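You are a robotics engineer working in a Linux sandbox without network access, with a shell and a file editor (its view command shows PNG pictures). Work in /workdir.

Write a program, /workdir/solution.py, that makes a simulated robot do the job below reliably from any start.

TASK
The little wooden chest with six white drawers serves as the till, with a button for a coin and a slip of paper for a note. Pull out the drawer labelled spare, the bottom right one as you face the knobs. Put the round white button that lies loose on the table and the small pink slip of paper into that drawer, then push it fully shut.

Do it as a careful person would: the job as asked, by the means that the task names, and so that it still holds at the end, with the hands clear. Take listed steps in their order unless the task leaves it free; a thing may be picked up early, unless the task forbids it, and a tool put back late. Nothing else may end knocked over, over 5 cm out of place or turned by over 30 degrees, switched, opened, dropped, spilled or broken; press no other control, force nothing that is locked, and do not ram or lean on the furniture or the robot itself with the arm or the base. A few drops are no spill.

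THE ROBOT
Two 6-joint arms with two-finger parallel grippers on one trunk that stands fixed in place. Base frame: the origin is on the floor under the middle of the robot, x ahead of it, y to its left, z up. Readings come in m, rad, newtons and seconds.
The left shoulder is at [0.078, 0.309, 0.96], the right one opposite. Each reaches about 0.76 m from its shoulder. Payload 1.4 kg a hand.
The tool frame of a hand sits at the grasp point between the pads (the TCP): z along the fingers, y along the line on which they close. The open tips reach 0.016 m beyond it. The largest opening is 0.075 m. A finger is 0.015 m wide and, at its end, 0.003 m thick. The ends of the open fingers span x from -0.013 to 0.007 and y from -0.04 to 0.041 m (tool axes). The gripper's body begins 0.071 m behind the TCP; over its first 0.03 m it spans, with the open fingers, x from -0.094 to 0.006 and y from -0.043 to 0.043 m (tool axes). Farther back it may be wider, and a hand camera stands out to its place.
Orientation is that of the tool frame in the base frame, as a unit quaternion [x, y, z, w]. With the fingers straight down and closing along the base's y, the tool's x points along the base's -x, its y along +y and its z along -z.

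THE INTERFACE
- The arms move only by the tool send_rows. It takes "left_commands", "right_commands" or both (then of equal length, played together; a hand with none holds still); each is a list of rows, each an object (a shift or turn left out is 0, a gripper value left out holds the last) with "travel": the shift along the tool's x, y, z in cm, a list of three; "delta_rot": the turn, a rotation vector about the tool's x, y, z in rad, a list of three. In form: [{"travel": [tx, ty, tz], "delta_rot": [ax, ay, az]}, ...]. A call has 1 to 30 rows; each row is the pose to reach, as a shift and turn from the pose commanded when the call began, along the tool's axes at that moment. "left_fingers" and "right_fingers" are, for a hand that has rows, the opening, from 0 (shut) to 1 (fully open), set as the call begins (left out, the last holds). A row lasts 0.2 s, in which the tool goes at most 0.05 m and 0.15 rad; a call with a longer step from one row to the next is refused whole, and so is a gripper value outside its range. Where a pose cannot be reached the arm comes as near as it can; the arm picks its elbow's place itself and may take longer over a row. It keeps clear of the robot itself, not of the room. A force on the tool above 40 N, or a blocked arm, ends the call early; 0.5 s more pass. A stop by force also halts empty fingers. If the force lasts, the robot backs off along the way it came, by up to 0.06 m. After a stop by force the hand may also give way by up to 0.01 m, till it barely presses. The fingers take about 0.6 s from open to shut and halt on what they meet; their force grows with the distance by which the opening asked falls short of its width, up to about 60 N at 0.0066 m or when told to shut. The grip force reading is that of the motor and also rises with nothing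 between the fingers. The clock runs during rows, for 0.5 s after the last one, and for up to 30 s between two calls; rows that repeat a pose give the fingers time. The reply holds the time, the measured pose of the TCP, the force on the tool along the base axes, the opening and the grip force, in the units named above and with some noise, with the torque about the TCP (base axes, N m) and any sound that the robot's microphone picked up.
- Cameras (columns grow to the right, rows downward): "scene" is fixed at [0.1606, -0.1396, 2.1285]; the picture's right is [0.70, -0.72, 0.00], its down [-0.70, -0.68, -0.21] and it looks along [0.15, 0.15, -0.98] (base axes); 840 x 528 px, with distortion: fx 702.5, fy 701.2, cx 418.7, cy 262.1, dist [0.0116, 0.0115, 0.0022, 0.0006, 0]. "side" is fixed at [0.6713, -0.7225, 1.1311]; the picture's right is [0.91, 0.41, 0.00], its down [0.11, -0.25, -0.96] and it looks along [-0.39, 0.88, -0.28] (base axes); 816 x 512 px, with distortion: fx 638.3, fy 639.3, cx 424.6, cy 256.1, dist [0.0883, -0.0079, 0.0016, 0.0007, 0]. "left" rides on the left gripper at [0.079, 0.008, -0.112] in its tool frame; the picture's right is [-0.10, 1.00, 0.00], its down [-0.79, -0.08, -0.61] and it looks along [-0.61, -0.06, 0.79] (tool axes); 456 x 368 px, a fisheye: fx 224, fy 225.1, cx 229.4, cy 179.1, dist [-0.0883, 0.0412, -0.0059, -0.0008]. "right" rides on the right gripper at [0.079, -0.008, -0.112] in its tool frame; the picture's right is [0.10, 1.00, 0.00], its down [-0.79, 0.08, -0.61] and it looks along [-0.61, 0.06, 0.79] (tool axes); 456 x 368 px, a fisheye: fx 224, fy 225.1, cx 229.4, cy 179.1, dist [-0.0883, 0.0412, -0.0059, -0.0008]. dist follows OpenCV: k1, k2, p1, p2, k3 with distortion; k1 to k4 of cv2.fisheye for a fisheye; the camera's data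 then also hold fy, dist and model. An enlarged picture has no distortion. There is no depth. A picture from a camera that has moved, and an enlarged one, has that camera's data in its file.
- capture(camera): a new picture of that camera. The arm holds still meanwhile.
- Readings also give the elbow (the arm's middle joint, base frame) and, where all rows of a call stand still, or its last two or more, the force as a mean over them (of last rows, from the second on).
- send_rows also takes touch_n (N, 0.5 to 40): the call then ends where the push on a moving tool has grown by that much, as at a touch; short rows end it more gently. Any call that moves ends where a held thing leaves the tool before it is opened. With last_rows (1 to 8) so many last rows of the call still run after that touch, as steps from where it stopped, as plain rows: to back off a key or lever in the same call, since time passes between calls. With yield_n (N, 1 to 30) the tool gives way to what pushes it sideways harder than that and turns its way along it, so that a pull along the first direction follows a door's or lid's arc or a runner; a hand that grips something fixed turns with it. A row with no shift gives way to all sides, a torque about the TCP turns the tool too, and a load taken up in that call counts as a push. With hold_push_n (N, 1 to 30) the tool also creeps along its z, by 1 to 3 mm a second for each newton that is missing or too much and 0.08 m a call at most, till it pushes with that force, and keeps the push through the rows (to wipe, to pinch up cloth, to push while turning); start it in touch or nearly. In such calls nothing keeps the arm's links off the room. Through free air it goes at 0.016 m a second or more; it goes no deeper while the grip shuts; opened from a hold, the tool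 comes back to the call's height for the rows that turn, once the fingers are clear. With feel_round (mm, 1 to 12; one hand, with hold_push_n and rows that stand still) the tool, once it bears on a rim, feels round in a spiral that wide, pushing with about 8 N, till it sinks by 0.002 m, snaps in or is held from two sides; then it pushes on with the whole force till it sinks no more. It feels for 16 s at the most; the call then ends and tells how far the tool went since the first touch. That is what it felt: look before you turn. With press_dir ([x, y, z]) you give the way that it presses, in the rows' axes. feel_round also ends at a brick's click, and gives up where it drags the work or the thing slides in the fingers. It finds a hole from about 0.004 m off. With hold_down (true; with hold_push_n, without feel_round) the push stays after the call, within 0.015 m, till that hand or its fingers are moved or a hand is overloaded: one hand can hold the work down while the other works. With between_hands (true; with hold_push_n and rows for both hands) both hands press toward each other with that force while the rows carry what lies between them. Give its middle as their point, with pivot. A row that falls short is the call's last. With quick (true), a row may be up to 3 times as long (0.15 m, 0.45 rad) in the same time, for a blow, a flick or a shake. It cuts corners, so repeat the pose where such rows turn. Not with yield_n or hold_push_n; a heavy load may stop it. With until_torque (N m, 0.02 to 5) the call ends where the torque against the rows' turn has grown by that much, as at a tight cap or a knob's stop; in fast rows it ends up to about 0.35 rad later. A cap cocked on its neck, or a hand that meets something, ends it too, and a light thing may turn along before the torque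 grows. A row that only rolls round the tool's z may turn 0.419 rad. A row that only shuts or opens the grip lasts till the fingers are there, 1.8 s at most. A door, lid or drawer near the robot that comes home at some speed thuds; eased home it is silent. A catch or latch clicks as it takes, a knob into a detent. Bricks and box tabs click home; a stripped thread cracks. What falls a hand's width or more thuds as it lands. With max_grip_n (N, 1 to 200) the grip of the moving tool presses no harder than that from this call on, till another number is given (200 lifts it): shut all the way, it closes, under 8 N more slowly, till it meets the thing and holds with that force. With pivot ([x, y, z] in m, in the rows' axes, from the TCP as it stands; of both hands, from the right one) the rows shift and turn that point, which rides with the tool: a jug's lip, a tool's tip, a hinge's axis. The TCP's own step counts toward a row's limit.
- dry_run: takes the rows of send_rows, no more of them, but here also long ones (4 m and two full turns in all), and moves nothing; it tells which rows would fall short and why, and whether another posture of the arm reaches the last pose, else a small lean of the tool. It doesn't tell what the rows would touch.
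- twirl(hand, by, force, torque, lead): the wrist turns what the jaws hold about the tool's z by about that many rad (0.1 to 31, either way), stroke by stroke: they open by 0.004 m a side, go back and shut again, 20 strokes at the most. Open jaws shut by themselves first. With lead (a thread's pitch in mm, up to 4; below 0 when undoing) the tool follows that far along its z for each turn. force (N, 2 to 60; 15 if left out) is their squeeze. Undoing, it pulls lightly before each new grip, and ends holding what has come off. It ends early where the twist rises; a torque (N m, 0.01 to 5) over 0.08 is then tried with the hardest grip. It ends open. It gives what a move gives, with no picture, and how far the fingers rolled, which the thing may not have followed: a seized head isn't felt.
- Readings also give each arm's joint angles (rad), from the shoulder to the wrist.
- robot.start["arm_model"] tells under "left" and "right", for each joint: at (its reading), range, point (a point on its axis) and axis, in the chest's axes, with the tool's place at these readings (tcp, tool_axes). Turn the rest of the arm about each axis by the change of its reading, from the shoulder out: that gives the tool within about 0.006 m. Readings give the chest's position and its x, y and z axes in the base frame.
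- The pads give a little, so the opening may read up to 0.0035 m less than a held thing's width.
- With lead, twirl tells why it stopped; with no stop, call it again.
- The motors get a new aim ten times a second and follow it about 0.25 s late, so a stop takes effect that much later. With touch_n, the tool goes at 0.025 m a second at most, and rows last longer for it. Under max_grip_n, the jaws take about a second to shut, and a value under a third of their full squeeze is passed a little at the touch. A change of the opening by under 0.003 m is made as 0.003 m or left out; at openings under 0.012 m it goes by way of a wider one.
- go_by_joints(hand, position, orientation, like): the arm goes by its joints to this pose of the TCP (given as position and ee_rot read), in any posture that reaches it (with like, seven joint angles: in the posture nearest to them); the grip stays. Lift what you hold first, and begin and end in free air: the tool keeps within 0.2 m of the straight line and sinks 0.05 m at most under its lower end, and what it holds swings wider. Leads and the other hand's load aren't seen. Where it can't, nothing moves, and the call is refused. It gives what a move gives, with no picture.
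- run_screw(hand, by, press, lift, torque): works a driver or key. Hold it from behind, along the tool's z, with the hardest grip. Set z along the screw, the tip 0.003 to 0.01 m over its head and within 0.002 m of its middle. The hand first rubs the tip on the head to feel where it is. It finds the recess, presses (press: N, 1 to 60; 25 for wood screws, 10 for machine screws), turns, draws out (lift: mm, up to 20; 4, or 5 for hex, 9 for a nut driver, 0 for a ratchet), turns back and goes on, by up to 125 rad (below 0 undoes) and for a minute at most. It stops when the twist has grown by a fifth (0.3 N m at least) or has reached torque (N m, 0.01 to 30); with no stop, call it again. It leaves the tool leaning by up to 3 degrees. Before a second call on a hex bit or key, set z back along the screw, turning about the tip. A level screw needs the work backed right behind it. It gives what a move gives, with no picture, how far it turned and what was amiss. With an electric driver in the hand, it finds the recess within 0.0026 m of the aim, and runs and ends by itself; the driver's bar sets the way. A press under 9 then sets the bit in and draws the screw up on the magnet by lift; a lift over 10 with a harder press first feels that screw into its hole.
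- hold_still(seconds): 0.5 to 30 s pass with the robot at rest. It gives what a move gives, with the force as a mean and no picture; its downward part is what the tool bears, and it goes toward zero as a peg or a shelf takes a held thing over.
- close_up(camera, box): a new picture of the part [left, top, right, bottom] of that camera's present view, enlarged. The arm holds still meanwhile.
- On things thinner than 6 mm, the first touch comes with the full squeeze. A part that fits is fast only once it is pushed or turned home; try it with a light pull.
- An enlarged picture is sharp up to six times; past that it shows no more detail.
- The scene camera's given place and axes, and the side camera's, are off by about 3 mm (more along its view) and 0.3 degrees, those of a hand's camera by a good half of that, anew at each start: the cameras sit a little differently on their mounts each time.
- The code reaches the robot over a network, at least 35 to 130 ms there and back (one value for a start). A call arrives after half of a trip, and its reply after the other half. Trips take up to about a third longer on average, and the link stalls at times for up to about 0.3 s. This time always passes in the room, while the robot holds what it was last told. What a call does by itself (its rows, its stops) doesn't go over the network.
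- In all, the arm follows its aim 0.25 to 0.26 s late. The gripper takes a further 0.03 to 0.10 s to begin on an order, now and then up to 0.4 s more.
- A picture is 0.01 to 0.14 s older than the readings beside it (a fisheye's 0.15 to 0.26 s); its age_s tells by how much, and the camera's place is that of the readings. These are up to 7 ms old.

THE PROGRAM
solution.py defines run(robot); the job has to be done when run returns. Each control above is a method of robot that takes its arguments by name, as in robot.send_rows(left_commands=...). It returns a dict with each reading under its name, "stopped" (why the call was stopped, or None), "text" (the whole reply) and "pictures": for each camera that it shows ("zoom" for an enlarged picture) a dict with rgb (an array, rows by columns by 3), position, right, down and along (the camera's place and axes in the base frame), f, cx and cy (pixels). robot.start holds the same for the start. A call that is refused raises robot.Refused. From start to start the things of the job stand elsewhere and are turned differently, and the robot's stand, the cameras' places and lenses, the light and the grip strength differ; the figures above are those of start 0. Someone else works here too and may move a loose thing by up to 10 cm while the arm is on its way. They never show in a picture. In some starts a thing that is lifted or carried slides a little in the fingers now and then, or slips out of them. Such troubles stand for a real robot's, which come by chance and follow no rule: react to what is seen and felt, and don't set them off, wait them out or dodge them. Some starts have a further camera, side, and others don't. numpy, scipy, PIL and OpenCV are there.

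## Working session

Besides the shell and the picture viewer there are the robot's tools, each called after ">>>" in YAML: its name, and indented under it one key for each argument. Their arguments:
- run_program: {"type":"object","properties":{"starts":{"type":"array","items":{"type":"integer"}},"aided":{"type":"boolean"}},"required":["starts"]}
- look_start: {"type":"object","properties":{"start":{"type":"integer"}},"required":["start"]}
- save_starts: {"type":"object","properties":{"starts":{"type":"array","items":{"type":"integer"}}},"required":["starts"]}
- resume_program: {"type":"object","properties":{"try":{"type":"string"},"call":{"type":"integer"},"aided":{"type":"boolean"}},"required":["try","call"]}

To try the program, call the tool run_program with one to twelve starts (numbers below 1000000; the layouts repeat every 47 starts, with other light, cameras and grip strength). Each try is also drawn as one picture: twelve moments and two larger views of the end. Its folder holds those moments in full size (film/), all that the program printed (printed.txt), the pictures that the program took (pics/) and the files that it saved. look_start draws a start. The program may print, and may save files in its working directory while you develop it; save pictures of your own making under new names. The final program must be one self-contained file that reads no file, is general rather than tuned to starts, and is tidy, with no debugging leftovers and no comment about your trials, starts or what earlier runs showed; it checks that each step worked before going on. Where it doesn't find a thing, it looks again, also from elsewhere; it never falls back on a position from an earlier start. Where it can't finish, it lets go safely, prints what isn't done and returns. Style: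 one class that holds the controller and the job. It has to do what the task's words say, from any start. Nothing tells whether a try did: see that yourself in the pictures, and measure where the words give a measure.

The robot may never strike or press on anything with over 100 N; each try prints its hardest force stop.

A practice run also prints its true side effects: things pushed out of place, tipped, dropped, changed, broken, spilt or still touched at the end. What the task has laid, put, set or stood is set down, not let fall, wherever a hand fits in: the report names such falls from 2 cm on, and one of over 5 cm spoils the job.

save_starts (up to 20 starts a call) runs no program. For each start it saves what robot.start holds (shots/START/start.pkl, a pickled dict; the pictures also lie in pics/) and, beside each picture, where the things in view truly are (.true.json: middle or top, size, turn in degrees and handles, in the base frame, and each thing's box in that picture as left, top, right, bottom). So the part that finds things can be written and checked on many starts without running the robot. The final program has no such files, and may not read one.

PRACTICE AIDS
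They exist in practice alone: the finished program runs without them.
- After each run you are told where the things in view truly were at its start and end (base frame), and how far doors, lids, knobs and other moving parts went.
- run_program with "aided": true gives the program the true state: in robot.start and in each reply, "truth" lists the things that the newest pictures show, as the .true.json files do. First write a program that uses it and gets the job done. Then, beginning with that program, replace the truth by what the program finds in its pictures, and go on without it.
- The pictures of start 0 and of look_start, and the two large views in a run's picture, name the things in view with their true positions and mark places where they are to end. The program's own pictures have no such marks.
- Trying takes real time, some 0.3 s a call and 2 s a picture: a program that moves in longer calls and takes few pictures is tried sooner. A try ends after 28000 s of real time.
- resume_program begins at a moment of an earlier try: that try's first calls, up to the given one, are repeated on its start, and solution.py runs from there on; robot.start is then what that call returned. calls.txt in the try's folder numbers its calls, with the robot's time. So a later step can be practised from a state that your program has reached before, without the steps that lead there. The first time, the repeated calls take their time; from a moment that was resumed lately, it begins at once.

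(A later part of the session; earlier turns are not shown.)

View /tmp/a.png

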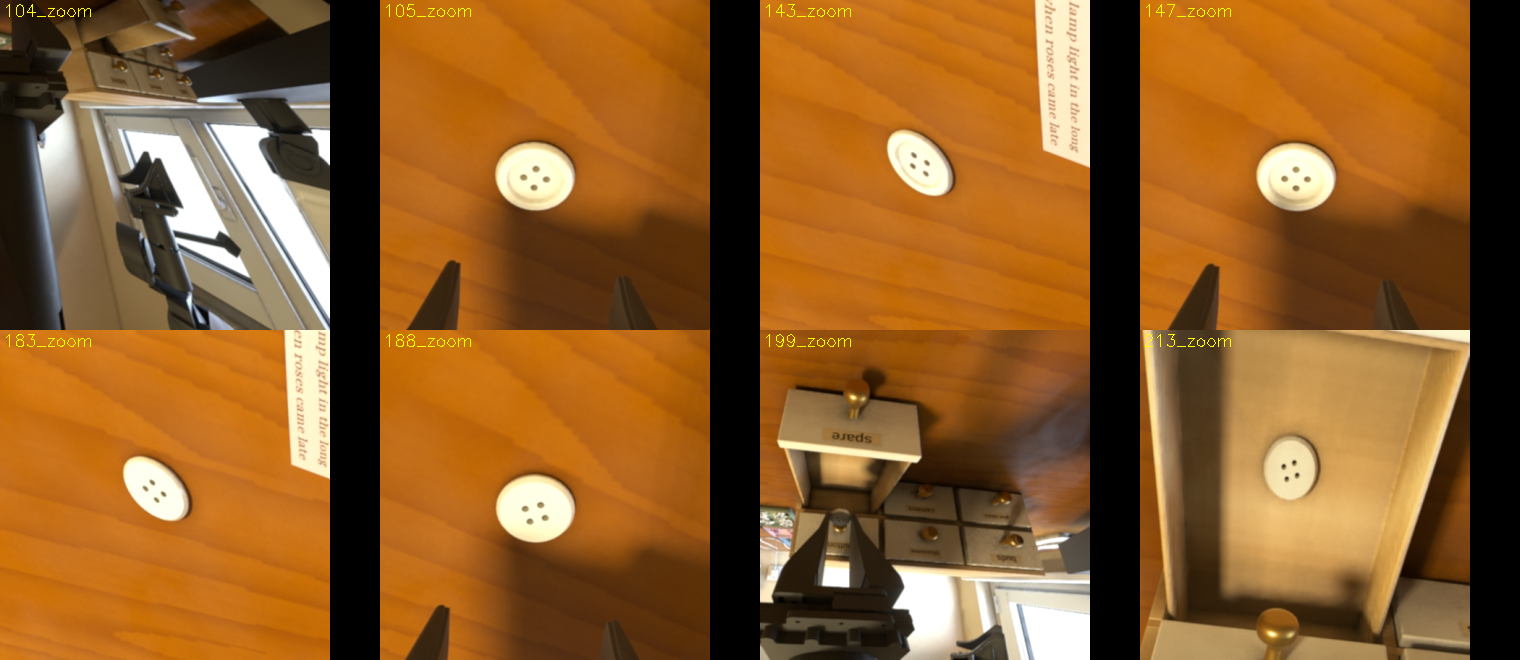

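```bash
cd /workdir
cat > solution.py <<'E'
def run(robot):
    s = robot.start
    for k in ("time_s", "stopped", "right_position", "right_grip_width", "right_finger_force", "right_ft_force"):
        print(k, s.get(k))
    print(s["text"][:300])
    r = robot.hold_still(seconds=1.0)
    print(r["right_grip_width"], r["right_finger_force"])
E
```

```text
(no output)
```

>>> resume_program:
  try: "043_start3137"
  call: 92

```text
start 3137: the program ran to its end; ended at 122 s after 1 calls; force stops 0; side effects: button is still touched; picture: runs/044_start3137/film.png
truly, at the start (base frame, m): spare drawer middle [0.459, 0.03, 0.782], slid to 0.0 (shut 0.0, open 0.095); button middle [0.557, -0.219, 0.762], turned 112.0 degrees; pink offcut of collage paper middle [0.276, 0.035, 0.761], its own corners [[0.276, 0.006, 0.76], [0.301, 0.05, 0.76], [0.275, 0.065, 0.76], [0.25, 0.021, 0.76]], 100% lying open; brown offcut of collage paper middle [0.283, 0.544, 0.761], its own corners [[0.263, 0.523, 0.76], [0.311, 0.537, 0.76], [0.302, 0.566, 0.76], [0.255, 0.552, 0.76]], 100% lying open; papered torso middle [0.171, 0.517, 0.766], turned -45.0 degrees; buds drawer middle [0.312, 0.177, 0.838], slid to 0.0 (shut 0.0, open 0.095); pearl flourish middle [0.23, 0.611, 0.762], turned -45.0 degrees; peach-rose dress form middle [0.504, 0.361, 0.779], turned -38.0 degrees; white torso middle [0.118, 0.57, 0.766], turned -45.0 degrees; glue sticks drawer middle [0.312, 0.177, 0.782], slid to 0.0 (shut 0.0, open 0.095); pearl flourish middle [0.201, 0.64, 0.762], turned -45.0 degrees; pearl-trimmed dress form middle [0.581, 0.314, 0.872], turned -57.0 degrees; buttons drawer middle [0.459, 0.03, 0.838], slid to 0.0 (shut 0.0, open 0.095); flourish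 card middle [0.187, 0.654, 0.76], turned -45.0 degrees; kraft paper sheet middle [0.534, 0.379, 0.761], its own corners [[0.218, 0.398, 0.76], [0.564, 0.052, 0.76], [0.861, 0.35, 0.76], [0.516, 0.695, 0.76]], 100% lying open; rhinestone flourish middle [0.172, 0.669, 0.762], turned -45.0 degrees
truly, at the end (base frame, m): spare drawer middle [0.392, -0.038, 0.782], slid to 0.095 (shut 0.0, open 0.095); button middle [0.548, -0.227, 0.783], turned 114.0 degrees; inside of the spare drawer top [0.394, -0.036, 0.77], turned -45.0 degrees; pink offcut of collage paper middle [0.477, -0.208, 0.761], its own corners [[0.468, -0.236, 0.76], [0.506, -0.203, 0.76], [0.486, -0.18, 0.76], [0.448, -0.213, 0.76]], 100% lying open; white paper rose middle [0.66, -0.016, 0.772], turned -82.0 degrees; white paper rose middle [0.627, 0.018, 0.772], turned -180.0 degrees; brown offcut of collage paper middle [0.283, 0.544, 0.761], its own corners [[0.263, 0.523, 0.76], [0.311, 0.537, 0.76], [0.302, 0.566, 0.76], [0.255, 0.552, 0.76]], 100% lying open; green rose tray middle [0.661, 0.018, 0.767], turned -45.0 degrees; buttons drawer middle [0.459, 0.029, 0.838], slid to 0.0 (shut 0.0, open 0.095); papered torso middle [0.171, 0.517, 0.766], turned -45.0 degrees; white paper rose middle [0.696, 0.018, 0.772], turned 36.0 degrees; small craft tongs middle [0.751, 0.002, 0.766], turned 45.0 degrees; buds drawer middle [0.312, 0.176, 0.838], slid to 0.0 (shut 0.0, open 0.095); white paper rose middle [0.661, 0.053, 0.772], turned -126.0 degrees; pearl flourish middle [0.23, 0.611, 0.762], turned -45.0 degrees; peach-rose dress form middle [0.504, 0.361, 0.779], turned -38.0 degrees
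truly, parts that move: spare drawer slides from 0 (shut) to 95 (open) mm: 0 at the start, 0 to 95 on the way, 95 at the end; buds drawer slides from 0 (shut) to 95 (open) mm: 0 at the start, 0 to 0 on the way, 0 at the end; glue sticks drawer slides from 0 (shut) to 95 (open) mm: 0 at the start, 0 to 0 on the way, 0 at the end; buttons drawer slides from 0 (shut) to 95 (open) mm: 0 at the start, 0 to 0 on the way, 0 at the end; blossoms drawer slides from 0 (shut) to 95 (open) mm: 0 at the start, 0 to 0 on the way, 0 at the end; cameos drawer slides from 0 (shut) to 95 (open) mm: 0 at the start, 0 to 0 on the way, 0 at the end
time_s 120.7
stopped None
right_position [0.5484, -0.2282, 0.8039]
right_grip_width 0.0204
right_finger_force 20.6
right_ft_force [-1.2, 0.4, -1.5]
time_s: 120.7
left_position: [0.2851, 0.4312, 1.0031]
left_ee_rot: [-0.002, 1.0, 0.007, 0.0]
left_ft_force: [-0.5, -1.3, -0.8]
left_moment: [0.0, 0.01, 0.0]
left_grip_width: 0.075
left_finger_force: 0.0
left_joint angles: [-0.447, 0.101, 0.0, 1.628, 1.407, 1.583, -0.443]
left_elbow: [0.102, 0.32, 1.
0.0204 19.6
```

>>> resume_program:
  try: "043_start3137"
  call: 93

```text
start 3137: the program ran to its end; ended at 124 s after 1 calls; force stops 0; side effects: button is still touched; picture: runs/045_start3137/film.png
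truly, at the start (base frame, m): spare drawer middle [0.459, 0.03, 0.782], slid to 0.0 (shut 0.0, open 0.095); button middle [0.557, -0.219, 0.762], turned 112.0 degrees; pink offcut of collage paper middle [0.276, 0.035, 0.761], its own corners [[0.276, 0.006, 0.76], [0.301, 0.05, 0.76], [0.275, 0.065, 0.76], [0.25, 0.021, 0.76]], 100% lying open; brown offcut of collage paper middle [0.283, 0.544, 0.761], its own corners [[0.263, 0.523, 0.76], [0.311, 0.537, 0.76], [0.302, 0.566, 0.76], [0.255, 0.552, 0.76]], 100% lying open; papered torso middle [0.171, 0.517, 0.766], turned -45.0 degrees; buds drawer middle [0.312, 0.177, 0.838], slid to 0.0 (shut 0.0, open 0.095); pearl flourish middle [0.23, 0.611, 0.762], turned -45.0 degrees; peach-rose dress form middle [0.504, 0.361, 0.779], turned -38.0 degrees; white torso middle [0.118, 0.57, 0.766], turned -45.0 degrees; glue sticks drawer middle [0.312, 0.177, 0.782], slid to 0.0 (shut 0.0, open 0.095); pearl flourish middle [0.201, 0.64, 0.762], turned -45.0 degrees; pearl-trimmed dress form middle [0.581, 0.314, 0.872], turned -57.0 degrees; buttons drawer middle [0.459, 0.03, 0.838], slid to 0.0 (shut 0.0, open 0.095); flourish card middle [0.187, 0.654, 0.76], turned -45.0 degrees; kraft paper sheet middle [0.534, 0.379, 0.761], its own corners [[0.218, 0.398, 0.76], [0.564, 0.052, 0.76], [0.861, 0.35, 0.76], [0.516, 0.695, 0.76]], 100% lying open; rhinestone flourish middle [0.172, 0.669, 0.762], turned -45.0 degrees
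truly, at the end (base frame, m): spare drawer middle [0.392, -0.038, 0.782], slid to 0.095 (shut 0.0, open 0.095); button middle [0.547, -0.228, 0.836], turned 112.0 degrees; inside of the spare drawer top [0.394, -0.036, 0.77], turned -45.0 degrees; pink offcut of collage paper middle [0.477, -0.208, 0.761], its own corners [[0.468, -0.236, 0.76], [0.506, -0.203, 0.76], [0.486, -0.18, 0.76], [0.448, -0.213, 0.76]], 100% lying open; white paper rose middle [0.66, -0.016, 0.772], turned -82.0 degrees; brown offcut of collage paper middle [0.283, 0.544, 0.761], its own corners [[0.263, 0.523, 0.76], [0.311, 0.537, 0.76], [0.302, 0.566, 0.76], [0.255, 0.552, 0.76]], 100% lying open; white paper rose middle [0.627, 0.018, 0.772], turned -180.0 degrees; buttons drawer middle [0.459, 0.029, 0.838], slid to 0.0 (shut 0.0, open 0.095); papered torso middle [0.171, 0.517, 0.766], turned -45.0 degrees; green rose tray middle [0.661, 0.018, 0.767], turned -45.0 degrees; buds drawer middle [0.312, 0.176, 0.838], slid to 0.0 (shut 0.0, open 0.095); white paper rose middle [0.696, 0.018, 0.772], turned 36.0 degrees; pearl flourish middle [0.23, 0.611, 0.762], turned -45.0 degrees; small craft tongs middle [0.751, 0.002, 0.766], turned 45.0 degrees; white paper rose middle [0.661, 0.053, 0.772], turned -126.0 degrees; peach-rose dress form middle [0.504, 0.361, 0.779], turned -38.0 degrees
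truly, parts that move: spare drawer slides from 0 (shut) to 95 (open) mm: 0 at the start, 0 to 95 on the way, 95 at the end; buds drawer slides from 0 (shut) to 95 (open) mm: 0 at the start, 0 to 0 on the way, 0 at the end; glue sticks drawer slides from 0 (shut) to 95 (open) mm: 0 at the start, 0 to 0 on the way, 0 at the end; buttons drawer slides from 0 (shut) to 95 (open) mm: 0 at the start, 0 to 0 on the way, 0 at the end
time_s 122.2
stopped None
right_position [0.5472, -0.2283, 0.8556]
right_grip_width 0.0207
right_finger_force 16.3
right_ft_force [-3.6, -0.1, -2.5]
time_s: 122.2
left_position: [0.2851, 0.4312, 1.0031]
left_ee_rot: [-0.002, 1.0, 0.007, 0.0]
left_ft_force: [-0.5, -1.3, -0.8]
left_moment: [0.0, 0.01, 0.0]
left_grip_width: 0.075
left_finger_force: 0.0
left_joint angles: [-0.447, 0.101, 0.0, 1.628, 1.407, 1.583, -0.443]
left_elbow: [0.102, 0.32, 1.
0.0207 15.3
```

```bash
cd /workdir && cp dev/till_v9.py solution.py && md5sum solution.py runs/042_start3009/solution.py runs/043_start3146/solution.py && python -c "import ast;ast.parse(open('solution.py').read());print('ok')" && cat runs/04[23]_*/printed.txt | sort | uniq -c
```

```text
7973d29486b6a4216d86ec335d912b09  solution.py
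7973d29486b6a4216d86ec335d912b09  runs/042_start3009/solution.py
7973d29486b6a4216d86ec335d912b09  runs/043_start3146/solution.py
ok
     24 Done: the button and the slip are in the drawer, and it is shut.
      2 The hand has lost the button; looking for it.
      1 The hand has lost the slip; looking for it.
```

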